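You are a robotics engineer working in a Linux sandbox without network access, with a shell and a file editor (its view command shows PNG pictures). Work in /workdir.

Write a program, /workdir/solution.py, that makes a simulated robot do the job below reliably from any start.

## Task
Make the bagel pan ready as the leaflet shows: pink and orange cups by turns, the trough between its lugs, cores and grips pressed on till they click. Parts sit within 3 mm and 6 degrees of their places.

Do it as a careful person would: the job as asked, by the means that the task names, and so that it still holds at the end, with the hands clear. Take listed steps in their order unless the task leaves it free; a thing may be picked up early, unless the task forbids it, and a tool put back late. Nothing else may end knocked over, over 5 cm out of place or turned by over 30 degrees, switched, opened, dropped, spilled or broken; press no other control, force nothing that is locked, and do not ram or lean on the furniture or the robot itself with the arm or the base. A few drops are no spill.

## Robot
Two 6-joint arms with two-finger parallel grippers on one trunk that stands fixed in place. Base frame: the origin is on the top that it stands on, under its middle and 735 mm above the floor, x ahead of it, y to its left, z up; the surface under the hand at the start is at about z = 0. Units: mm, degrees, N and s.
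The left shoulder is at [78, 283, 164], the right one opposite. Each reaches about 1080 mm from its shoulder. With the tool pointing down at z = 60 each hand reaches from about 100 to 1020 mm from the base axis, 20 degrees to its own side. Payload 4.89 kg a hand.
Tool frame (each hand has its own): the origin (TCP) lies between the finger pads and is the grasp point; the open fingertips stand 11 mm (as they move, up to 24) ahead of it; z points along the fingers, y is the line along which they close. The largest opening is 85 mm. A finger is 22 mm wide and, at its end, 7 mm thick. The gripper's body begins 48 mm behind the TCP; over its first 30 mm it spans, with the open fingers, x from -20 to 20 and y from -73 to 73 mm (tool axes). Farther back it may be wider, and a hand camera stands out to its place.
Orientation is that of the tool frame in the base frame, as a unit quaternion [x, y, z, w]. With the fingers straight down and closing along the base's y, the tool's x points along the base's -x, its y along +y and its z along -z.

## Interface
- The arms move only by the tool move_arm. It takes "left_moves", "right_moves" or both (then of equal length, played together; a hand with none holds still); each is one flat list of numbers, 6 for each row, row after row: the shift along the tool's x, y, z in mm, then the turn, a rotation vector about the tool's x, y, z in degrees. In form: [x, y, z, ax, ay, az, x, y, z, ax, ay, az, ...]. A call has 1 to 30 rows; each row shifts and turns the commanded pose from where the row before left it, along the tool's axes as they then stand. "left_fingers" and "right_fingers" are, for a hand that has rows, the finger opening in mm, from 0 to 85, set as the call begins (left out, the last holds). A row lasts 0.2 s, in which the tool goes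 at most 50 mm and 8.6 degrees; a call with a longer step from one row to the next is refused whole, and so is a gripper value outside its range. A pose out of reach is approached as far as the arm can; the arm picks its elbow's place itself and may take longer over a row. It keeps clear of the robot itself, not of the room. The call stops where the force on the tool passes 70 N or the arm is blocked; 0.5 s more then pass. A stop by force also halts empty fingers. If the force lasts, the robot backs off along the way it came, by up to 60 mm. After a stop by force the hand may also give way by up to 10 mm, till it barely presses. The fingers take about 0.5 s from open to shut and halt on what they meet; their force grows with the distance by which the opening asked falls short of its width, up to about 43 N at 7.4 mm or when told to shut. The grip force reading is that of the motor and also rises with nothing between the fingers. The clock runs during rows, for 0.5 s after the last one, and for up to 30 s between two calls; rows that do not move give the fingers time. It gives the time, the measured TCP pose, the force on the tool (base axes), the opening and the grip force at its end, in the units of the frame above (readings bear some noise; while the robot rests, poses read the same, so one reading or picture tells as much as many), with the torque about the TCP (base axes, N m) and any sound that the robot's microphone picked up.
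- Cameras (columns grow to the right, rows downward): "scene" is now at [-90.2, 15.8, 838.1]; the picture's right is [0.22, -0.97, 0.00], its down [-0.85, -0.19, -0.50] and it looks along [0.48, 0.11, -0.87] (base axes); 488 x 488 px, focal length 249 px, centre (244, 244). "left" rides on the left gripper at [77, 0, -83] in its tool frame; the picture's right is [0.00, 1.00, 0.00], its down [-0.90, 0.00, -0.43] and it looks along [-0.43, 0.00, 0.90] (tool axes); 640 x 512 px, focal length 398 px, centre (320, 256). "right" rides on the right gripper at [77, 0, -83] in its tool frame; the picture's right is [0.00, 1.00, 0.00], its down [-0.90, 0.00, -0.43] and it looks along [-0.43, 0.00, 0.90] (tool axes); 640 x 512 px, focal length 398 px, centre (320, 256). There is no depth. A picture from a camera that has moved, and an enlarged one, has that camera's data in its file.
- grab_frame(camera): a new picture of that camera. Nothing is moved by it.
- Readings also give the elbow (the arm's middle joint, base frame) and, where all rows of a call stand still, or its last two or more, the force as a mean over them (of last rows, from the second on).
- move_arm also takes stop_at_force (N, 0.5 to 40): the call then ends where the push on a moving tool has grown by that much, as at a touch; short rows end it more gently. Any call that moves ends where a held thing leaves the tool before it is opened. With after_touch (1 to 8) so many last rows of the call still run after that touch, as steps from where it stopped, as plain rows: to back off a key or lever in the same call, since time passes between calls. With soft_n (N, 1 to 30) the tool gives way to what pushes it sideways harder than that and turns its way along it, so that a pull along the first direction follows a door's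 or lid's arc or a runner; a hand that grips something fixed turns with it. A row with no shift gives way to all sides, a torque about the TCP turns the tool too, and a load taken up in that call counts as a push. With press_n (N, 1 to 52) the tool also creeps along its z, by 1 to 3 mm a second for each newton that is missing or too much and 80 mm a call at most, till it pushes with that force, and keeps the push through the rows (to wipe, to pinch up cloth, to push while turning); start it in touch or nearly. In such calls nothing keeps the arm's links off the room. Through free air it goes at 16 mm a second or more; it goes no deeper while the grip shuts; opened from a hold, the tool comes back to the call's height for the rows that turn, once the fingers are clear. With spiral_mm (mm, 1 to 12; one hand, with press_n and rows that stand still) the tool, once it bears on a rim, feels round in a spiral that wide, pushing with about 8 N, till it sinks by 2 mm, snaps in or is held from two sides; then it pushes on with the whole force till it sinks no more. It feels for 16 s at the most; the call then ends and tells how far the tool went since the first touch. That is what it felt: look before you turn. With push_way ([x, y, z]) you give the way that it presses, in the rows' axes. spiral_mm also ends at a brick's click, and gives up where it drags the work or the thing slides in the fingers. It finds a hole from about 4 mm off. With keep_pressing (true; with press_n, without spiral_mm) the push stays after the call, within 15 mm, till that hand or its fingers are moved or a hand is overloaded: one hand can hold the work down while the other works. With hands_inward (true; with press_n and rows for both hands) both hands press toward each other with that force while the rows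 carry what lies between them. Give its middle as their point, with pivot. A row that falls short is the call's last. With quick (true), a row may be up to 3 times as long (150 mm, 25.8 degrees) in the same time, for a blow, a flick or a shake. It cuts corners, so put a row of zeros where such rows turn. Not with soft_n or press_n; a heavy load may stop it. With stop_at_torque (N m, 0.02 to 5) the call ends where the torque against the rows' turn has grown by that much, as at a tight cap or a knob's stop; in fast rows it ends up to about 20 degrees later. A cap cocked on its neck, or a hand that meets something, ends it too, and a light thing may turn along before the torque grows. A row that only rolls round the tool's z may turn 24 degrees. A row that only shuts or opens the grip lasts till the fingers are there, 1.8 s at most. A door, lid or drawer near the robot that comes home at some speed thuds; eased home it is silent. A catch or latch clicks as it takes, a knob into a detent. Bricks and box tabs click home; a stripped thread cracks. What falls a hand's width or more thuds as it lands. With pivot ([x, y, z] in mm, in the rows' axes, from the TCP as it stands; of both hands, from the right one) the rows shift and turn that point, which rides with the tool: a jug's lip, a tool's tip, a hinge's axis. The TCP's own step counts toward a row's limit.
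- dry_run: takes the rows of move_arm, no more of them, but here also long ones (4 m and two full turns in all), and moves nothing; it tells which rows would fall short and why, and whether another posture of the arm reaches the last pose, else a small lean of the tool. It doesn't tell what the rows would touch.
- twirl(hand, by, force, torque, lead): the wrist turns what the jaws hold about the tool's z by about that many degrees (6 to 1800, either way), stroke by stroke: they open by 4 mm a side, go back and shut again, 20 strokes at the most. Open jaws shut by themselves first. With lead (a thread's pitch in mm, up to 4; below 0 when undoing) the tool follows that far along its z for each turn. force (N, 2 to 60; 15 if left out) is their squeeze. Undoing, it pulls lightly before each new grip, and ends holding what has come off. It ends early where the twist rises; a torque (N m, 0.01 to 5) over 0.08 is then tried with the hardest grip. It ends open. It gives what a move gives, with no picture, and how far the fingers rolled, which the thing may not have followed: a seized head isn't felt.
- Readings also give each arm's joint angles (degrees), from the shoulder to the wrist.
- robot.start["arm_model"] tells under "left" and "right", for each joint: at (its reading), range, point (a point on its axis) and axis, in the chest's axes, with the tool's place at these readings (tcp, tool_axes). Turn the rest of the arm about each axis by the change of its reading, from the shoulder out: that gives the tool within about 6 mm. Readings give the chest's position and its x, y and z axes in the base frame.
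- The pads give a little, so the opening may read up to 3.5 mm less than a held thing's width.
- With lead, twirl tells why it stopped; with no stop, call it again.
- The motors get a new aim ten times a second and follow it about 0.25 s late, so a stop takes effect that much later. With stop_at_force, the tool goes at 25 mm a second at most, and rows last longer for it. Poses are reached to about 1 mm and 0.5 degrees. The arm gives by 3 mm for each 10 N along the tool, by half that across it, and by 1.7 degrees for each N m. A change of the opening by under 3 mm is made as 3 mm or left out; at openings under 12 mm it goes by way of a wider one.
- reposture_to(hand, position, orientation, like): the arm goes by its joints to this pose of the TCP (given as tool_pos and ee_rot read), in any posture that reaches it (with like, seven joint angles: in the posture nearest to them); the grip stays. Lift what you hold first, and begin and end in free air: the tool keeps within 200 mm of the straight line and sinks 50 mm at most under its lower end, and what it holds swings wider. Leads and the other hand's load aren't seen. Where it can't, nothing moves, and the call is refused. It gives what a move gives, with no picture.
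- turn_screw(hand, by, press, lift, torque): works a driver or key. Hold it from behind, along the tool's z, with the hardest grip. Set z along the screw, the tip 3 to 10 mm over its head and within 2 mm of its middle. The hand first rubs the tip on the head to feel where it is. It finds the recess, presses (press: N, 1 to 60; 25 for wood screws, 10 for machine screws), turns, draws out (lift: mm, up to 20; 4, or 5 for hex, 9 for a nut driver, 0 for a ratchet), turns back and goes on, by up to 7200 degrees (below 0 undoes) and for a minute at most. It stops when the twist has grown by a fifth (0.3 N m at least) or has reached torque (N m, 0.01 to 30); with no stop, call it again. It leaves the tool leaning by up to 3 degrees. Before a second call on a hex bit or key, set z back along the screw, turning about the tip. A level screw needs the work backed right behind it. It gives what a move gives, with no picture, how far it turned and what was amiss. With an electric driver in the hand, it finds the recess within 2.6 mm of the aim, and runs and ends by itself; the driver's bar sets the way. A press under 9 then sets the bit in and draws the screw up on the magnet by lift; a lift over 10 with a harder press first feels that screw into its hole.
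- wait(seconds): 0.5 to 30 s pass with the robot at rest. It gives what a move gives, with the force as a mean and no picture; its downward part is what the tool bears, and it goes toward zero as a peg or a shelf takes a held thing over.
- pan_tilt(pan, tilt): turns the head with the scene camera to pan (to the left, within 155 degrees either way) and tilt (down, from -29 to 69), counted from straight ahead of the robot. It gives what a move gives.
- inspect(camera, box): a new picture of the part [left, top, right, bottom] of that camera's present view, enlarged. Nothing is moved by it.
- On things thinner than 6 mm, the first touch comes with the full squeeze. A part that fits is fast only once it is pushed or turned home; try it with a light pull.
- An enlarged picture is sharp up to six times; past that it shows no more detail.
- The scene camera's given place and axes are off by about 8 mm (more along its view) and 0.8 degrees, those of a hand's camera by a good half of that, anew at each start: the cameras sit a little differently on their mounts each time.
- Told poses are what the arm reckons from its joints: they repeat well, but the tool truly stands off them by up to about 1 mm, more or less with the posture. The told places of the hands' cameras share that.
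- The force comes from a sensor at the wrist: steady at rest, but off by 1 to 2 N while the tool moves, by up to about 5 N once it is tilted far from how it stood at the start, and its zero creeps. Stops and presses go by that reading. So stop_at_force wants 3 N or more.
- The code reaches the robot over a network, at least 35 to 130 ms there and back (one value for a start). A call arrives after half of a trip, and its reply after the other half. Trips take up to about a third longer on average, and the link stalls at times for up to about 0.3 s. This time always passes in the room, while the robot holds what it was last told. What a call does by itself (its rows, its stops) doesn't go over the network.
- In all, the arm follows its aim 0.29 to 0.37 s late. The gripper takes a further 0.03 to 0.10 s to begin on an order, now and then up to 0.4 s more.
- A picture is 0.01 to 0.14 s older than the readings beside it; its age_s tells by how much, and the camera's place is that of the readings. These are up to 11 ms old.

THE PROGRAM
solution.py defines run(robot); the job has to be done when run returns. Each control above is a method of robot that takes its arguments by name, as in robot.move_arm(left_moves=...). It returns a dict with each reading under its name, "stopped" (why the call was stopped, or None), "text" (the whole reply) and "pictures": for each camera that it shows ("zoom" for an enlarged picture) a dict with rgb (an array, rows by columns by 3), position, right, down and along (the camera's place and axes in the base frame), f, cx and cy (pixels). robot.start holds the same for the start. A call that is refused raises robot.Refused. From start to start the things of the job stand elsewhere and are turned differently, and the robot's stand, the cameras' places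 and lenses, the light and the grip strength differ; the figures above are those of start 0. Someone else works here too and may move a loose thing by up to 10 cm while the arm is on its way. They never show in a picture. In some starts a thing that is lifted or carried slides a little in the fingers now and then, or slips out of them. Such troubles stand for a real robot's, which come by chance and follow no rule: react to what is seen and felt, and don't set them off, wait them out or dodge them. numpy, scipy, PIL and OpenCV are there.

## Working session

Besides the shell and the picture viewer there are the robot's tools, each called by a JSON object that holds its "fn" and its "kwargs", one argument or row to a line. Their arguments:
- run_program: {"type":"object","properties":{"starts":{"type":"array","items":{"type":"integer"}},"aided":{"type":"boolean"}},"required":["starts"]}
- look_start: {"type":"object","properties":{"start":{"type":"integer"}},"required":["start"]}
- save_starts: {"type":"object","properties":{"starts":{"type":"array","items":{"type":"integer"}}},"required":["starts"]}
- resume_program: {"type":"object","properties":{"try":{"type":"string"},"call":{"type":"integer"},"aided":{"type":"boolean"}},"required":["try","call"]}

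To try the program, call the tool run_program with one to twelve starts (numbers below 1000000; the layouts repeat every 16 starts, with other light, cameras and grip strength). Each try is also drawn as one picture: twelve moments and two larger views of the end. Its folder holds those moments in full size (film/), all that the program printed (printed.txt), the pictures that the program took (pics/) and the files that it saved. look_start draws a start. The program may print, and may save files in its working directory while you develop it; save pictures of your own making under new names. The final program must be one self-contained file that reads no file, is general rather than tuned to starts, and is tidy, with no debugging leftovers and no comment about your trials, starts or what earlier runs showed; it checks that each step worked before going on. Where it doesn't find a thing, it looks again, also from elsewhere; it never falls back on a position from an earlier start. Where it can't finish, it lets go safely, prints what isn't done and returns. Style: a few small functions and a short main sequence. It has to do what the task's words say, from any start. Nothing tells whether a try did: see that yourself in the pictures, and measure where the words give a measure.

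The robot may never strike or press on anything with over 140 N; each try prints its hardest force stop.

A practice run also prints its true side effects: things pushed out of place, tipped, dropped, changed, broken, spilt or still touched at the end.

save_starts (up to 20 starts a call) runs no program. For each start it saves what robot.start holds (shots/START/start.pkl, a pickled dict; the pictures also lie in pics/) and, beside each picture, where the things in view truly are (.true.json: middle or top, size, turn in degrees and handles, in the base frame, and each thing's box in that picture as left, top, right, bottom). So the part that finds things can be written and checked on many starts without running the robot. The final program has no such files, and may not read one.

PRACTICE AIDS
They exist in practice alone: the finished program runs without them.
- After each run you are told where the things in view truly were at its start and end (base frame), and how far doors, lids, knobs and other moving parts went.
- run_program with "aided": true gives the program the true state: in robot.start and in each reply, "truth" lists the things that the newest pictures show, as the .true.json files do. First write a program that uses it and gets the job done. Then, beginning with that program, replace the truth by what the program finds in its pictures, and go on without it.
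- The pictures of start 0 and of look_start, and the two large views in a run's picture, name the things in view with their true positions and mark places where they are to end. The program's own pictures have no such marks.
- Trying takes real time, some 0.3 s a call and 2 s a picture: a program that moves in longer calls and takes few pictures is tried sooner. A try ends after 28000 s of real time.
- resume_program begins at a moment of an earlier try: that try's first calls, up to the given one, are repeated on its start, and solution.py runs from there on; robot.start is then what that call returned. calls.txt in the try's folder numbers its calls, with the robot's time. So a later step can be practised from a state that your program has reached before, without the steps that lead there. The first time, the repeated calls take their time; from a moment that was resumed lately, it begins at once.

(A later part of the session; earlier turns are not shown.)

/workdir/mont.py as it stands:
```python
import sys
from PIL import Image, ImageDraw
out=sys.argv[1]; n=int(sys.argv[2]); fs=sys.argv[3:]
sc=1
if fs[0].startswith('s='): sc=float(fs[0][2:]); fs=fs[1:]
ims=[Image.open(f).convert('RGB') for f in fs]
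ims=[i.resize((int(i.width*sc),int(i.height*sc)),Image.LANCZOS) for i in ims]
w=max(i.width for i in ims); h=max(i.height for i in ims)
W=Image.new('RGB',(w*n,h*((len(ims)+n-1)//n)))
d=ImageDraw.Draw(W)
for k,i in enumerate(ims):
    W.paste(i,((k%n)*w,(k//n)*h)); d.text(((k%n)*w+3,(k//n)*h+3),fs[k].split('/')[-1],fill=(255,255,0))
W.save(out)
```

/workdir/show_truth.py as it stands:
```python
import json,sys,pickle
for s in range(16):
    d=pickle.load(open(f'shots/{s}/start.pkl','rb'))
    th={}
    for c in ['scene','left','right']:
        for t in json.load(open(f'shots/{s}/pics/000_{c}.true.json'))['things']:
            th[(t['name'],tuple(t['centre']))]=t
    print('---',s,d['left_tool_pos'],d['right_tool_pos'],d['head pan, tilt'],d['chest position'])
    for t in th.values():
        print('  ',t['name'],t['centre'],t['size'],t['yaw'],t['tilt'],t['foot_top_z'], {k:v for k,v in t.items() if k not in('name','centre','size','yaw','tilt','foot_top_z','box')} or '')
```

```bash
cd /workdir; python show_truth.py | awk '{print}' | cut -c1-130 | head -150; ls shots/0 shots/0/pics
```

```text
--- 0 [538.2, 347.7, 278.6] [547.9, -121.5, 295.1] [12.8, 60.3] [0.0, -0.1, 163.8]
   bagel pan [328.0, 120.0, 20.0] [296.0, 208.0, 40.0] -89.0 0 [0.0, 40.0] 
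   pink ring cup [205.0, 333.0, 12.0] [63.0, 61.0, 24.0] -88.0 0 [0.0, 24.0] 
   orange ring cup [292.0, 346.0, 12.0] [63.0, 61.0, 24.0] 108.0 0 [0.0, 24.0] 
   pink ring cup [383.0, 471.0, 12.0] [63.0, 61.0, 24.0] -90.0 0 [0.0, 24.0] 
   orange ring cup [302.0, 466.0, 12.0] [63.0, 61.0, 24.0] 92.0 0 [0.0, 24.0] 
   pink ring cup [424.0, 325.0, 12.0] [63.0, 61.0, 24.0] -93.0 0 [0.0, 24.0] 
   orange ring cup [558.0, 445.0, 12.0] [63.0, 61.0, 24.0] -92.0 0 [0.0, 24.0] 
   steam trough [406.0, -175.0, 12.0] [120.0, 28.0, 24.0] -80.0 0 [0.0, 24.0] 
   centre core [304.0, -105.0, 17.0] [19.0, 19.0, 34.0] -119.0 0 [0.0, 34.0] 
   centre core [212.0, -107.0, 10.0] [19.0, 19.0, 34.0] 176.0 90 [0.0, 19.0] 
   centre core [183.0, -250.0, 17.0] [19.0, 19.0, 34.0] -112.0 0 [0.0, 34.0] 
   centre core [469.0, 1.0, 17.0] [19.0, 19.0, 34.0] -114.0 0 [0.0, 34.0] 
   centre core [286.0, -179.0, 17.0] [19.0, 19.0, 34.0] -68.0 0 [0.0, 34.0] 
   centre core [345.0, -126.0, 17.0] [19.0, 19.0, 34.0] -87.0 0 [0.0, 34.0] 
   handle grip [565.0, -137.0, 13.0] [18.0, 62.0, 26.0] -69.0 0 [0.0, 26.0] 
   handle grip [575.0, -196.0, 13.0] [18.0, 62.0, 26.0] -99.0 0 [0.0, 26.0] 
--- 1 [549.7, 112.3, 265.7] [490.5, -271.9, 322.9] [-3.3, 63.4] [0.2, 0.0, 163.9]
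   bagel pan [327.0, -31.0, 20.0] [296.0, 208.0, 40.0] -85.0 0 [0.0, 40.0] 
   pink ring cup [221.0, 185.0, 12.0] [63.0, 61.0, 24.0] -72.0 0 [0.0, 24.0] 
   orange ring cup [351.0, 175.0, 12.0] [63.0, 61.0, 24.0] -87.0 0 [0.0, 24.0] 
   pink ring cup [410.0, 286.0, 12.0] [63.0, 61.0, 24.0] 9.0 0 [0.0, 24.0] 
   orange ring cup [223.0, 305.0, 12.0] [63.0, 61.0, 24.0] -104.0 0 [0.0, 24.0] 
   pink ring cup [443.0, 179.0, 12.0] [63.0, 61.0, 24.0] -79.0 0 [0.0, 24.0] 
   orange ring cup [550.0, 300.0, 12.0] [63.0, 61.0, 24.0] -171.0 0 [0.0, 24.0] 
   steam trough [426.0, -295.0, 12.0] [120.0, 28.0, 24.0] -82.0 0 [0.0, 24.0] 
   centre core [215.0, -313.0, 10.0] [19.0, 19.0, 34.0] -34.0 90 [0.0, 19.0] 
   centre core [265.0, -380.0, 10.0] [19.0, 19.0, 34.0] -5.0 90 [0.0, 19.0] 
   centre core [324.0, -316.0, 17.0] [19.0, 19.0, 34.0] -103.0 0 [0.0, 34.0] 
   handle grip [500.0, -290.0, 13.0] [18.0, 62.0, 26.0] -84.0 0 [0.0, 26.0] 
   handle grip [534.0, -353.0, 9.0] [18.0, 62.0, 26.0] 58.0 90 [0.0, 18.0] 
   leaflet [624.0, -39.0, 133.0] [420.0, 193.0, 265.0] -95.0 0 [0.0, 265.0] 
--- 2 [624.7, 337.6, 273.2] [573.3, -280.8, 265.6] [-0.8, 64.9] [0.0, -0.1, 164.1]
   bagel pan [235.0, 30.0, 20.0] [296.0, 208.0, 40.0] 12.0 0 [0.0, 40.0] 
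   pink ring cup [180.0, 229.0, 12.0] [63.0, 61.0, 24.0] -83.0 0 [0.0, 24.0] 
   orange ring cup [328.0, 239.0, 12.0] [63.0, 61.0, 24.0] -94.0 0 [0.0, 24.0] 
   pink ring cup [358.0, 345.0, 12.0] [63.0, 61.0, 24.0] -87.0 0 [0.0, 24.0] 
   orange ring cup [241.0, 367.0, 12.0] [63.0, 61.0, 24.0] -101.0 0 [0.0, 24.0] 
   pink ring cup [437.0, 224.0, 12.0] [63.0, 61.0, 24.0] -85.0 0 [0.0, 24.0] 
   orange ring cup [525.0, 277.0, 12.0] [63.0, 61.0, 24.0] -104.0 0 [0.0, 24.0] 
   steam trough [379.0, -269.0, 12.0] [120.0, 28.0, 24.0] -90.0 0 [0.0, 24.0] 
   handle grip [440.0, -208.0, 9.0] [18.0, 62.0, 26.0] 161.0 90 [0.0, 18.0] 
   handle grip [536.0, -299.0, 13.0] [18.0, 62.0, 26.0] -91.0 0 [0.0, 26.0] 
   leaflet [588.0, 0.0, 133.0] [420.0, 193.0, 265.0] -90.0 0 [0.0, 265.0] 
--- 3 [491.9, 270.2, 295.1] [508.8, -235.6, 310.9] [-4.8, 65.0] [0.1, -0.3, 164.0]
   bagel pan [238.0, 3.0, 20.0] [296.0, 208.0, 40.0] -88.0 0 [0.0, 40.0] 
   pink ring cup [57.0, 247.0, 12.0] [63.0, 61.0, 24.0] -102.0 0 [0.0, 24.0] 
   orange ring cup [175.0, 230.0, 12.0] [63.0, 61.0, 24.0] 22.0 0 [0.0, 24.0] 
   pink ring cup [250.0, 325.0, 12.0] [63.0, 61.0, 24.0] -99.0 0 [0.0, 24.0] 
   orange ring cup [153.0, 329.0, 12.0] [63.0, 61.0, 24.0] -85.0 0 [0.0, 24.0] 
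   pink ring cup [318.0, 221.0, 12.0] [63.0, 61.0, 24.0] -100.0 0 [0.0, 24.0] 
   orange ring cup [376.0, 344.0, 12.0] [63.0, 61.0, 24.0] -101.0 0 [0.0, 24.0] 
   steam trough [264.0, -281.0, 12.0] [120.0, 28.0, 24.0] -97.0 0 [0.0, 24.0] 
   centre core [-4.0, -84.0, 10.0] [19.0, 19.0, 34.0] 80.0 90 [0.0, 19.0] 
   centre core [41.0, -167.0, 10.0] [19.0, 19.0, 34.0] 170.0 90 [0.0, 19.0] 
   centre core [100.0, -231.0, 17.0] [19.0, 19.0, 34.0] -129.0 0 [0.0, 34.0] 
   centre core [148.0, -262.0, 17.0] [19.0, 19.0, 34.0] -102.0 0 [0.0, 34.0] 
   handle grip [268.0, -181.0, 13.0] [18.0, 62.0, 26.0] -106.0 0 [0.0, 26.0] 
   handle grip [442.0, -213.0, 13.0] [18.0, 62.0, 26.0] -58.0 0 [0.0, 26.0] 
   leaflet [469.0, 42.0, 133.0] [420.0, 193.0, 265.0] -90.0 0 [0.0, 265.0] 
--- 4 [562.5, 267.3, 284.6] [540.4, -152.2, 332.3] [2.6, 59.8] [0.1, 0.2, 163.8]
   bagel pan [322.0, 64.0, 20.0] [296.0, 208.0, 40.0] -80.0 0 [0.0, 40.0] 
   pink ring cup [249.0, 292.0, 12.0] [63.0, 61.0, 24.0] -89.0 0 [0.0, 24.0] 
   orange ring cup [341.0, 288.0, 12.0] [63.0, 61.0, 24.0] -83.0 0 [0.0, 24.0] 
   pink ring cup [398.0, 390.0, 12.0] [63.0, 61.0, 24.0] -90.0 0 [0.0, 24.0] 
   orange ring cup [240.0, 388.0, 12.0] [63.0, 61.0, 24.0] -102.0 0 [0.0, 24.0] 
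   pink ring cup [458.0, 286.0, 12.0] [63.0, 61.0, 24.0] -99.0 0 [0.0, 24.0] 
   orange ring cup [567.0, 386.0, 12.0] [63.0, 61.0, 24.0] -94.0 0 [0.0, 24.0] 
   steam trough [416.0, -225.0, 12.0] [120.0, 28.0, 24.0] -96.0 0 [0.0, 24.0] 
   centre core [361.0, -128.0, 10.0] [19.0, 19.0, 34.0] 8.0 90 [0.0, 19.0] 
   centre core [476.0, -178.0, 17.0] [19.0, 19.0, 34.0] -91.0 0 [0.0, 34.0] 
   handle grip [589.0, -175.0, 13.0] [18.0, 62.0, 26.0] -115.0 0 [0.0, 26.0] 
   handle grip [488.0, -280.0, 13.0] [18.0, 62.0, 26.0] -63.0 0 [0.0, 26.0] 
   leaflet [610.0, 79.0, 133.0] [420.0, 193.0, 265.0] -89.0 0 [0.0, 265.0] 
--- 5 [555.4, 79.3, 253.1] [620.6, -399.5, 307.6] [-4.3, 66.8] [-0.2, -0.0, 163.9]
   bagel pan [277.0, -45.0, 20.0] [296.0, 208.0, 40.0] -86.0 0 [0.0, 40.0] 
   pink ring cup [198.0, 170.0, 12.0] [63.0, 61.0, 24.0] -63.0 0 [0.0, 24.0] 
   orange ring cup [334.0, 187.0, 12.0] [63.0, 61.0, 24.0] -101.0 0 [0.0, 24.0] 
   pink ring cup [354.0, 304.0, 12.0] [63.0, 61.0, 24.0] -72.0 0 [0.0, 24.0] 
   orange ring cup [257.0, 305.0, 12.0] [63.0, 61.0, 24.0] -115.0 0 [0.0, 24.0] 
   pink ring cup [425.0, 184.0, 12.0] [63.0, 61.0, 24.0] 73.0 0 [0.0, 24.0] 
   orange ring cup [453.0, 291.0, 12.0] [63.0, 61.0, 24.0] -71.0 0 [0.0, 24.0] 
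   steam trough [366.0, -366.0, 12.0] [120.0, 28.0, 24.0] -72.0 0 [0.0, 24.0] 
   centre core [264.0, -279.0, 17.0] [19.0, 19.0, 34.0] -77.0 0 [0.0, 34.0] 
   centre core [352.0, -253.0, 10.0] [19.0, 19.0, 34.0] 76.0 90 [0.0, 19.0] 
   centre core [283.0, -335.0, 17.0] [19.0, 19.0, 34.0] -107.0 0 [0.0, 34.0] 
   handle grip [479.0, -296.0, 13.0] [18.0, 62.0, 26.0] -96.0 0 [0.0, 26.0] 
   handle grip [479.0, -363.0, 13.0] [18.0, 62.0, 26.0] -116.0 0 [0.0, 26.0] 
   leaflet [592.0, -27.0, 133.0] [420.0, 193.0, 265.0] -90.0 0 [0.0, 265.0] 
--- 6 [610.3, 338.9, 284.6] [546.9, -125.1, 268.6] [7.2, 64.1] [0.1, -0.1, 164.2]
   bagel pan [364.0, 105.0, 20.0] [296.0, 208.0, 40.0] -80.0 0 [0.0, 40.0] 
   orange ring cup [313.0, 338.0, 12.0] [63.0, 61.0, 24.0] -90.0 0 [0.0, 24.0] 
   pink ring cup [394.0, 427.0, 12.0] [63.0, 61.0, 24.0] -89.0 0 [0.0, 24.0] 
   pink ring cup [480.0, 322.0, 12.0] [63.0, 61.0, 24.0] -97.0 0 [0.0, 24.0] 
   orange ring cup [498.0, 418.0, 12.0] [63.0, 61.0, 24.0] -116.0 0 [0.0, 24.0] 
   steam trough [420.0, -151.0, 12.0] [120.0, 28.0, 24.0] -72.0 0 [0.0, 24.0] 
   centre core [170.0, 1.0, 10.0] [19.0, 19.0, 34.0] -70.0 90 [0.0, 19.0] 
   centre core [223.0, -174.0, 10.0] [19.0, 19.0, 34.0] 97.0 90 [0.0, 19.0] 
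   centre core [303.0, -198.0, 17.0] [19.0, 19.0, 34.0] -76.0 0 [0.0, 34.0] 
   centre core [292.0, -130.0, 17.0] [19.0, 19.0, 34.0] -77.0 0 [0.0, 34.0] 
   centre core [353.0, -178.0, 17.0] [19.0, 19.0, 34.0] -119.0 0 [0.0, 34.0] 
   centre core [427.0, -255.0, 17.0] [19.0, 19.0, 34.0] -129.0 0 [0.0, 34.0] 
   handle grip [502.0, -169.0, 13.0] [18.0, 62.0, 26.0] -94.0 0 [0.0, 26.0] 
   handle grip [527.0, -253.0, 13.0] [18.0, 62.0, 26.0] -88.0 0 [0.0, 26.0] 
   leaflet [635.0, 144.0, 133.0] [420.0, 193.0, 265.0] -90.0 0 [0.0, 265.0] 
--- 7 [498.3, 257.0, 340.6] [543.9, -138.7, 309.4] [11.2, 66.4] [-0.1, -0.0, 164.0]
   bagel pan [394.0, 45.0, 20.0] [296.0, 208.0, 40.0] -87.0 0 [0.0, 40.0] 
   pink ring cup [277.0, 254.0, 12.0] [63.0, 61.0, 24.0] -95.0 0 [0.0, 24.0] 
   orange ring cup [364.0, 274.0, 12.0] [63.0, 61.0, 24.0] -90.0 0 [0.0, 24.0] 
   pink ring cup [395.0, 422.0, 12.0] [63.0, 61.0, 24.0] -81.0 0 [0.0, 24.0] 
   orange ring cup [176.0, 314.0, 12.0] [63.0, 61.0, 24.0] -70.0 0 [0.0, 24.0] 
   pink ring cup [460.0, 268.0, 12.0] [63.0, 61.0, 24.0] -84.0 0 [0.0, 24.0] 
   orange ring cup [485.0, 405.0, 12.0] [63.0, 61.0, 24.0] -99.0 0 [0.0, 24.0] 
   steam trough [415.0, -208.0, 12.0] [120.0, 28.0, 24.0] -83.0 0 [0.0, 24.0] 
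   centre core [248.0, -244.0, 17.0] [19.0, 19.0, 34.0] -69.0 0 [0.0, 34.0] 
   centre core [373.0, -356.0, 10.0] [19.0, 19.0, 34.0] 82.0 90 [0.0, 19.0] 
   centre core [292.0, -297.0, 10.0] [19.0, 19.0, 34.0] -13.0 90 [0.0, 19.0] 
   handle grip [572.0, -194.0, 9.0] [18.0, 62.0, 26.0] -13.0 90 [0.0, 18.0] 
   handle grip [457.0, -318.0, 13.0] [18.0, 62.0, 26.0] -84.0 0 [0.0, 26.0] 
   leaflet [619.0, 92.0, 133.0] [420.0, 193.0, 265.0] -90.0 0 [0.0, 265.0] 
--- 8 [594.2, 169.0, 336.7] [534.8, -297.7, 311.2] [-4.4, 65.4] [0.1, 0.0, 164.0]
   bagel pan [341.0, 11.0, 20.0] [296.0, 208.0, 40.0] 90.0 0 [0.0, 40.0] 
   pink ring cup [213.0, 252.0, 12.0] [63.0, 61.0, 24.0] -69.0 0 [0.0, 24.0] 
   orange ring cup [373.0, 233.0, 12.0] [63.0, 61.0, 24.0] -106.0 0 [0.0, 24.0] 
   pink ring cup [401.0, 325.0, 12.0] [63.0, 61.0, 24.0] -92.0 0 [0.0, 24.0] 
   orange ring cup [230.0, 351.0, 12.0] [63.0, 61.0, 24.0] -95.0 0 [0.0, 24.0] 
   pink ring cup [497.0, 188.0, 12.0] [63.0, 61.0, 24.0] -91.0 0 [0.0, 24.0] 
   orange ring cup [600.0, 314.0, 12.0] [63.0, 61.0, 24.0] -56.0 0 [0.0, 24.0] 
   steam trough [429.0, -300.0, 12.0] [120.0, 28.0, 24.0] -82.0 0 [0.0, 24.0] 
   centre core [282.0, -219.0, 10.0] [19.0, 19.0, 34.0] 42.0 90 [0.0, 19.0] 
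   handle grip [463.0, -181.0, 13.0] [18.0, 62.0, 26.0] -103.0 0 [0.0, 26.0] 
   handle grip [523.0, -263.0, 9.0] [18.0, 62.0, 26.0] 170.0 90 [0.0, 18.0] 
   leaflet [644.0, 7.0, 133.0] [420.0, 193.0, 265.0] -89.0 0 [0.0, 265.0] 
--- 9 [486.0, 345.5, 268.2] [473.9, -30.2, 292.4] [9.7, 64.2] [-0.1, -0.1, 164.0]
   bagel pan [274.0, 105.0, 20.0] [296.0, 208.0, 40.0] -81.0 0 [0.0, 40.0] 
   pink ring cup [216.0, 322.0, 12.0] [63.0, 61.0, 24.0] -96.0 0 [0.0, 24.0] 
   orange ring cup [315.0, 325.0, 12.0] [63.0, 61.0, 24.0] -97.0 0 [0.0, 24.0] 
   pink ring cup [344.0, 444.0, 12.0] [63.0, 61.0, 24.0] -75.0 0 [0.0, 24.0] 
   orange ring cup [228.0, 460.0, 12.0] [63.0, 61.0, 24.0] 179.0 0 [0.0, 24.0] 
   pink ring cup [407.0, 328.0, 12.0] [63.0, 61.0, 24.0] -29.0 0 [0.0, 24.0] 
   orange ring cup [448.0, 456.0, 12.0] [63.0, 61.0, 24.0] -84.0 0 [0.0, 24.0] 
   steam trough [384.0, -210.0, 12.0] [120.0, 28.0, 24.0] -96.0 0 [0.0, 24.0] 
   centre core [242.0, -223.0, 10.0] [19.0, 19.0, 34.0] 103.0 90 [0.0, 19.0] 
   centre core [297.0, -291.0, 10.0] [19.0, 19.0, 34.0] 128.0 90 [0.0, 19.0] 
   handle grip [447.0, -76.0, 9.0] [18.0, 62.0, 26.0] -16.0 90 [0.0, 18.0] 
   handle grip [556.0, -133.0, 13.0] [18.0, 62.0, 26.0] -106.0 0 [0.0, 26.0] 
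   leaflet [595.0, 177.0, 133.0] [420.0, 193.0, 265.0] -89.0 0 [0.0, 265.0] 
--- 10 [658.4, 316.3, 293.8] [655.1, -300.8, 255.0] [8.6, 54.5] [-0.1, 0.1, 163.9]
   bagel pan [326.0, 51.0, 20.0] [296.0, 208.0, 40.0] -118.0 0 [0.0, 40.0] 
   pink ring cup [240.0, 281.0, 12.0] [63.0, 61.0, 24.0] -89.0 0 [0.0, 24.0] 
shots/0:
pics
start.pkl

shots/0/pics:
000_left.json
000_left.png
000_left.true.json
000_right.json
000_right.png
000_right.true.json
000_scene.json
000_scene.png
000_scene.true.json
```

View /workdir/start0/pics/000_scene.png

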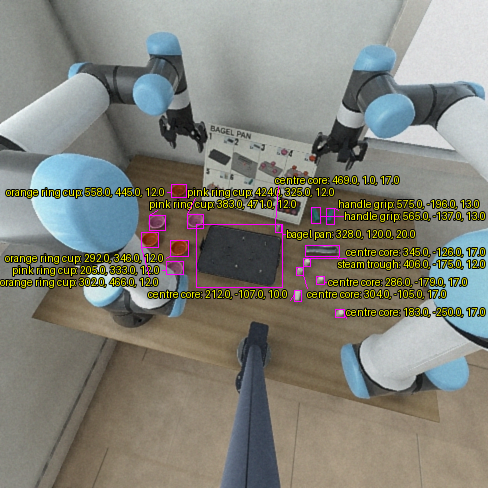

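```bash
cd /workdir; python show_truth.py | cut -c1-100 | sed -n '148,260p'; cat shots/0/pics/000_right.true.json | head -c 1500; ls runs/003_start0 runs/005_start1 runs/008_start0 | tr '\n' ' '
```

```text
--- 10 [658.4, 316.3, 293.8] [655.1, -300.8, 255.0] [8.6, 54.5] [-0.1, 0.1, 163.9]
   bagel pan [326.0, 51.0, 20.0] [296.0, 208.0, 40.0] -118.0 0 [0.0, 40.0] 
   pink ring cup [240.0, 281.0, 12.0] [63.0, 61.0, 24.0] -89.0 0 [0.0, 24.0] 
   orange ring cup [377.0, 279.0, 12.0] [63.0, 61.0, 24.0] -94.0 0 [0.0, 24.0] 
   pink ring cup [393.0, 376.0, 12.0] [63.0, 61.0, 24.0] -89.0 0 [0.0, 24.0] 
   orange ring cup [254.0, 394.0, 12.0] [63.0, 61.0, 24.0] 42.0 0 [0.0, 24.0] 
   pink ring cup [471.0, 291.0, 12.0] [63.0, 61.0, 24.0] -87.0 0 [0.0, 24.0] 
   orange ring cup [504.0, 405.0, 12.0] [63.0, 61.0, 24.0] -77.0 0 [0.0, 24.0] 
   steam trough [405.0, -227.0, 12.0] [120.0, 28.0, 24.0] -91.0 0 [0.0, 24.0] 
   centre core [272.0, -168.0, 17.0] [19.0, 19.0, 34.0] -107.0 0 [0.0, 34.0] 
   centre core [196.0, -198.0, 17.0] [19.0, 19.0, 34.0] -72.0 0 [0.0, 34.0] 
   centre core [260.0, -274.0, 17.0] [19.0, 19.0, 34.0] -55.0 0 [0.0, 34.0] 
   centre core [347.0, -169.0, 17.0] [19.0, 19.0, 34.0] -111.0 0 [0.0, 34.0] 
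   centre core [287.0, -227.0, 17.0] [19.0, 19.0, 34.0] -65.0 0 [0.0, 34.0] 
   centre core [340.0, -317.0, 10.0] [19.0, 19.0, 34.0] -26.0 90 [0.0, 19.0] 
   handle grip [537.0, -209.0, 13.0] [18.0, 62.0, 26.0] -110.0 0 [0.0, 26.0] 
   handle grip [411.0, -333.0, 13.0] [18.0, 62.0, 26.0] -82.0 0 [0.0, 26.0] 
--- 11 [556.3, 74.0, 333.2] [359.9, -672.1, 255.1] [-3.2, 60.2] [0.0, -0.1, 164.0]
   bagel pan [200.0, -46.0, 20.0] [296.0, 208.0, 40.0] -90.0 0 [0.0, 40.0] 
   pink ring cup [172.0, 178.0, 12.0] [63.0, 61.0, 24.0] -114.0 0 [0.0, 24.0] 
   orange ring cup [259.0, 179.0, 12.0] [63.0, 61.0, 24.0] -90.0 0 [0.0, 24.0] 
   pink ring cup [289.0, 284.0, 12.0] [63.0, 61.0, 24.0] -97.0 0 [0.0, 24.0] 
   orange ring cup [190.0, 305.0, 12.0] [63.0, 61.0, 24.0] -65.0 0 [0.0, 24.0] 
   pink ring cup [365.0, 112.0, 12.0] [63.0, 61.0, 24.0] -68.0 0 [0.0, 24.0] 
   orange ring cup [381.0, 325.0, 12.0] [63.0, 61.0, 24.0] -70.0 0 [0.0, 24.0] 
   steam trough [298.0, -355.0, 12.0] [120.0, 28.0, 24.0] -96.0 0 [0.0, 24.0] 
   centre core [68.0, -202.0, 10.0] [19.0, 19.0, 34.0] -94.0 90 [0.0, 19.0] 
   handle grip [415.0, -285.0, 9.0] [18.0, 62.0, 26.0] 16.0 90 [0.0, 18.0] 
   handle grip [357.0, -225.0, 13.0] [18.0, 62.0, 26.0] -89.0 0 [0.0, 26.0] 
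   leaflet [542.0, -5.0, 133.0] [420.0, 193.0, 265.0] -89.0 0 [0.0, 265.0] 
--- 12 [448.3, 337.3, 291.2] [593.0, -75.0, 259.7] [5.6, 64.4] [-0.1, 0.1, 164.0]
   bagel pan [215.0, 83.0, 20.0] [296.0, 208.0, 40.0] -88.0 0 [0.0, 40.0] 
   orange ring cup [218.0, 286.0, 12.0] [63.0, 61.0, 24.0] -99.0 0 [0.0, 24.0] 
   pink ring cup [301.0, 395.0, 12.0] [63.0, 61.0, 24.0] -98.0 0 [0.0, 24.0] 
   orange ring cup [191.0, 392.0, 12.0] [63.0, 61.0, 24.0] -105.0 0 [0.0, 24.0] 
   pink ring cup [348.0, 293.0, 12.0] [63.0, 61.0, 24.0] -89.0 0 [0.0, 24.0] 
   orange ring cup [396.0, 433.0, 12.0] [63.0, 61.0, 24.0] 160.0 0 [0.0, 24.0] 
   steam trough [315.0, -203.0, 12.0] [120.0, 28.0, 24.0] -96.0 0 [0.0, 24.0] 
   centre core [131.0, -167.0, 10.0] [19.0, 19.0, 34.0] -53.0 90 [0.0, 19.0] 
   centre core [139.0, -252.0, 10.0] [19.0, 19.0, 34.0] -116.0 90 [0.0, 19.0] 
   centre core [213.0, -232.0, 17.0] [19.0, 19.0, 34.0] -115.0 0 [0.0, 34.0] 
   centre core [325.0, -113.0, 17.0] [19.0, 19.0, 34.0] -95.0 0 [0.0, 34.0] 
   centre core [195.0, -176.0, 17.0] [19.0, 19.0, 34.0] -80.0 0 [0.0, 34.0] 
   centre core [244.0, -329.0, 17.0] [19.0, 19.0, 34.0] -115.0 0 [0.0, 34.0] 
   handle grip [481.0, -168.0, 13.0] [18.0, 62.0, 26.0] -114.0 0 [0.0, 26.0] 
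   handle grip [397.0, -216.0, 13.0] [18.0, 62.0, 26.0] -98.0 0 [0.0, 26.0] 
   leaflet [516.0, 116.0, 133.0] [420.0, 193.0, 265.0] -89.0 0 [0.0, 265.0] 
--- 13 [484.4, 356.8, 247.3] [555.7, -70.7, 280.3] [11.9, 54.8] [-0.2, -0.1, 163.9]
   bagel pan [322.0, 104.0, 20.0] [296.0, 208.0, 40.0] 54.0 0 [0.0, 40.0] 
   pink ring cup [227.0, 332.0, 12.0] [63.0, 61.0, 24.0] -91.0 0 [0.0, 24.0] 
   orange ring cup [345.0, 342.0, 12.0] [63.0, 61.0, 24.0] -94.0 0 [0.0, 24.0] 
   pink ring cup [390.0, 442.0, 12.0] [63.0, 61.0, 24.0] -82.0 0 [0.0, 24.0] 
   orange ring cup [214.0, 450.0, 12.0] [63.0, 61.0, 24.0] -66.0 0 [0.0, 24.0] 
   pink ring cup [467.0, 336.0, 12.0] [63.0, 61.0, 24.0] -88.0 0 [0.0, 24.0] 
   orange ring cup [579.0, 430.0, 12.0] [63.0, 61.0, 24.0] -123.0 0 [0.0, 24.0] 
   steam trough [416.0, -164.0, 12.0] [120.0, 28.0, 24.0] -110.0 0 [0.0, 24.0] 
   centre core [215.0, -104.0, 17.0] [19.0, 19.0, 34.0] -107.0 0 [0.0, 34.0] 
   centre core [165.0, -119.0, 17.0] [19.0, 19.0, 34.0] -58.0 0 [0.0, 34.0] 
   centre core [288.0, -217.0, 17.0] [19.0, 19.0, 34.0] -107.0 0 [0.0, 34.0] 
   centre core [300.0, -135.0, 17.0] [19.0, 19.0, 34.0] -99.0 0 [0.0, 34.0] 
   centre core [352.0, -115.0, 17.0] [19.0, 19.0, 34.0] -71.0 0 [0.0, 34.0] 
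   centre core [247.0, -164.0, 10.0] [19.0, 19.0, 34.0] 12.0 90 [0.0, 19.0] 
   handle grip [501.0, -155.0, 13.0] [18.0, 62.0, 26.0] -99.0 0 [0.0, 26.0] 
   handle grip [444.0, -272.0, 13.0] [18.0, 62.0, 26.0] -111.0 0 [0.0, 26.0] 
--- 14 [552.7, 94.7, 290.2] [602.0, -373.4, 333.6] [-14.1, 58.0] [0.1, 0.0, 164.0]
   bagel pan [330.0, -56.0, 20.0] [296.0, 208.0, 40.0] -124.0 0 [0.0, 40.0] 
   pink ring cup [275.0, 175.0, 12.0] [63.0, 61.0, 24.0] -93.0 0 [0.0, 24.0] 
   orange ring cup [356.0, 174.0, 12.0] [63.0, 61.0, 24.0] 91.0 0 [0.0, 24.0] 
   pink ring cup [406.0, 305.0, 12.0] [63.0, 61.0, 24.0] -83.0 0 [0.0, 24.0] 
   orange ring cup [184.0, 223.0, 12.0] [63.0, 61.0, 24.0] -109.0 0 [0.0, 24.0] 
   pink ring cup [466.0, 187.0, 12.0] [63.0, 61.0, 24.0] -83.0 0 [0.0, 24.0] 
   orange ring cup [550.0, 293.0, 12.0] [63.0, 61.0, 24.0] -120.0 0 [0.0, 24.0] 
   steam trough [420.0, -344.0, 12.0] [120.0, 28.0, 24.0] -92.0 0 [0.0, 24.0] 
   handle grip [499.0, -283.0, 13.0] [18.0, 62.0, 26.0] -95.0 0 [0.0, 26.0] 
   handle grip [503.0, -380.0, 9.0] [18.0, 62.0, 26.0] -146.0 90 [0.0, 18.0] 
   leaflet [623.0, -21.0, 133.0] [420.0, 193.0, 265.0] -91.0 0 [0.0, 265.0] 
--- 15 [546.5, 127.5, 330.6] [644.4, -316.8, 308.5] [-2.8, 68.0] [0.1, 0.1, 164.1]
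   bagel pan [380.0, -27.0, 20.0] [296.0, 208.0, 40.0] -92.0 0 [0.0, 40.0] 
   pink ring cup [183.0, 88.0, 12.0] [63.0, 61.0, 24.0] -88.0 0 [0.0, 24.0] 
   orange ring cup [352.0, 177.0, 12.0] [63.0, 61.0, 24.0] -90.0 0 [0.0, 24.0] 
   pink ring cup [407.0, 309.0, 12.0] [63.0, 61.0, 24.0] -95.0 0 [0.0, 24.0] 
   orange ring cup [263.0, 317.0, 12.0] [63.0, 61.0, 24.0] -120.0 0 [0.0, 24.0] 
   pink ring cup [448.0, 181.0, 12.0] [63.0, 61.0, 24.0] -88.0 0 [0.0, 24.0] 
   orange ring cup [509.0, 278.0, 12.0] [63.0, 61.0, 24.0] -95.0 0 [0.0, 24.0] 
   steam trough [403.0, -355.0, 12.0] [120.0, 28.0, 24.0] -93.0 0 [0.0, 24.0] 
   centre core [412.0, -236.0, 10.0] [19.0, 19.0, 34.0] -89.0 90 [0.0, 19.0] 
   centre core [292.0, -213.0, 17.0] [19.0, 19.0, 34.0] -89.0 0 [0.0, 34.0] 
   centre core [256.0, -352.0, 10.0] [19.0, 19.0, 34.0] -11.0 90 [0.0, 19.0] 
   centre core [339.0, -214.0, 17.0] [19.0, 19.0, 34.0] -97.0 0 [0.0, 34.0] 
   centre core [343.0, -373.0, 17.0] [19.0, 19.0, 34.0] -79.0 0 [0.0, 34.0] 
   handle grip [483.0, -280.0, 13.0] [18.0, 62.0, 26.0] -98.0 0 [0.0, 26.0] 
   handle grip [579.0, -323.0, 9.0] [18.0, 62.0, 26.0] -89.0 90 [0.0, 18.0] 
   leaflet [621.0, -11.0, 133.0] [420.0, 193.0, 265.0] -94.0 0 [0.0, 265.0] 
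{"time_s": 0.0, "things": [{"name": "bagel pan", "centre": [328.0, 120.0, 20.0], "size": [296.0, 208.0, 40.0], "yaw": -89.0, "tilt": 0, "foot_top_z": [0.0, 40.0], "box": [445, 0, 640, 20]}, {"name": "pink ring cup", "centre": [205.0, 333.0, 12.0], "size": [63.0, 61.0, 24.0], "yaw": -88.0, "tilt": 0, "foot_top_z": [0.0, 24.0]}, {"name": "orange ring cup", "centre": [292.0, 346.0, 12.0], "size": [63.0, 61.0, 24.0], "yaw": 108.0, "tilt": 0, "foot_top_z": [0.0, 24.0]}, {"name": "pink ring cup", "centre": [383.0, 471.0, 12.0], "size": [63.0, 61.0, 24.0], "yaw": -90.0, "tilt": 0, "foot_top_z": [0.0, 24.0]}, {"name": "orange ring cup", "centre": [302.0, 466.0, 12.0], "size": [63.0, 61.0, 24.0], "yaw": 92.0, "tilt": 0, "foot_top_z": [0.0, 24.0]}, {"name": "pink ring cup", "centre": [424.0, 325.0, 12.0], "size": [63.0, 61.0, 24.0], "yaw": -93.0, "tilt": 0, "foot_top_z": [0.0, 24.0]}, {"name": "orange ring cup", "centre": [558.0, 445.0, 12.0], "size": [63.0, 61.0, 24.0], "yaw": -92.0, "tilt": 0, "foot_top_z": [0.0, 24.0]}, {"name": "steam trough", "centre": [406.0, -175.0, 12.0], "size": [120.0, 28.0, 24.0], "yaw": -80.0, "tilt": 0, "foot_top_z": [0.0, 24.0], "box": [174, 0, 254, 13]}, {"name": "centre core", "centre": [304.0, -105.0, 17.0], "size": [19.0, 19.0, 34.0], "yaw": -119.0, "tilt": 0, "foot_top_z": [0.0, 34.0]}, {"name": "centre core", "centre": [212.0, -107.0, 10.0], "size": [19.0, 19.0, 34.0], "yaw": 176.0, "tilt": 90, "foot_top_z": [0.0, 19.0]}, {"name": "centre core", "ceruns/003_start0: a_lugs.pkl a_lugs.png a_pin.pkl a_pin.png a_tab.pkl a_tab.png a_top.pkl a_top.png b_lugs.pkl b_lugs.png b_obl.pkl b_obl.png b_pin.pkl b_pin.png b_tab.pkl b_tab.png c_lying.pkl c_lying.png c_obl.pkl c_obl.png c_stand.pkl c_stand.png c_trough.pkl c_trough.png calls.txt d_obl.pkl d_obl.png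 d_tab.pkl d_tab.png e_grips.pkl e_grips.png e_obl.pkl e_obl.png f_cup.pkl f_cup.png f_obl.pkl f_obl.png film film.png g_other.pkl g_other.png h_other.pkl h_other.png pics printed.txt solution.py  runs/005_start1: c0.pkl c0.png c0z.pkl c0z.png c1.pkl c1.png c1z.pkl c1z.png c2.pkl c2.png c2z.pkl c2z.png calls.txt film film.png fing.pkl fing.png g0.pkl g0.png g0z.pkl g0z.png g1.pkl g1.png g1z.pkl g1z.png g2.pkl g2.png g2z.pkl g2z.png g3.pkl g3.png g3z.pkl g3z.png h.pkl h.png h0z.pkl h0z.png h1z.pkl h1z.png h2z.pkl h2z.png h3z.pkl h3z.png h4z.pkl h4z.png log.txt pics printed.txt solution.py  runs/008_start0: calls.txt core_done.pkl core_done.png core_hover.pkl core_hover.png core_hoverz.pkl core_hoverz.png core_look.pkl core_look.png cup_done.pkl cup_done.png cup_hover.pkl cup_hover.png cup_look.pkl cup_look.png film film.png grip_done.pkl grip_done.png grip_hover.pkl grip_hover.png grip_look.pkl grip_look.png log.txt pics printed.txt solution.py trough_done.pkl trough_done.png trough_hover.pkl trough_hover.png trough_look.pkl trough_look.png 
```

```bash
cd /workdir; python mont.py /tmp/m.png 4 s=0.8 shots/{0,1,2,3,4,5,6,7,8,9,10,11,12,13,14,15}/pics/000_scene.png
```

```text
(no output)
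```

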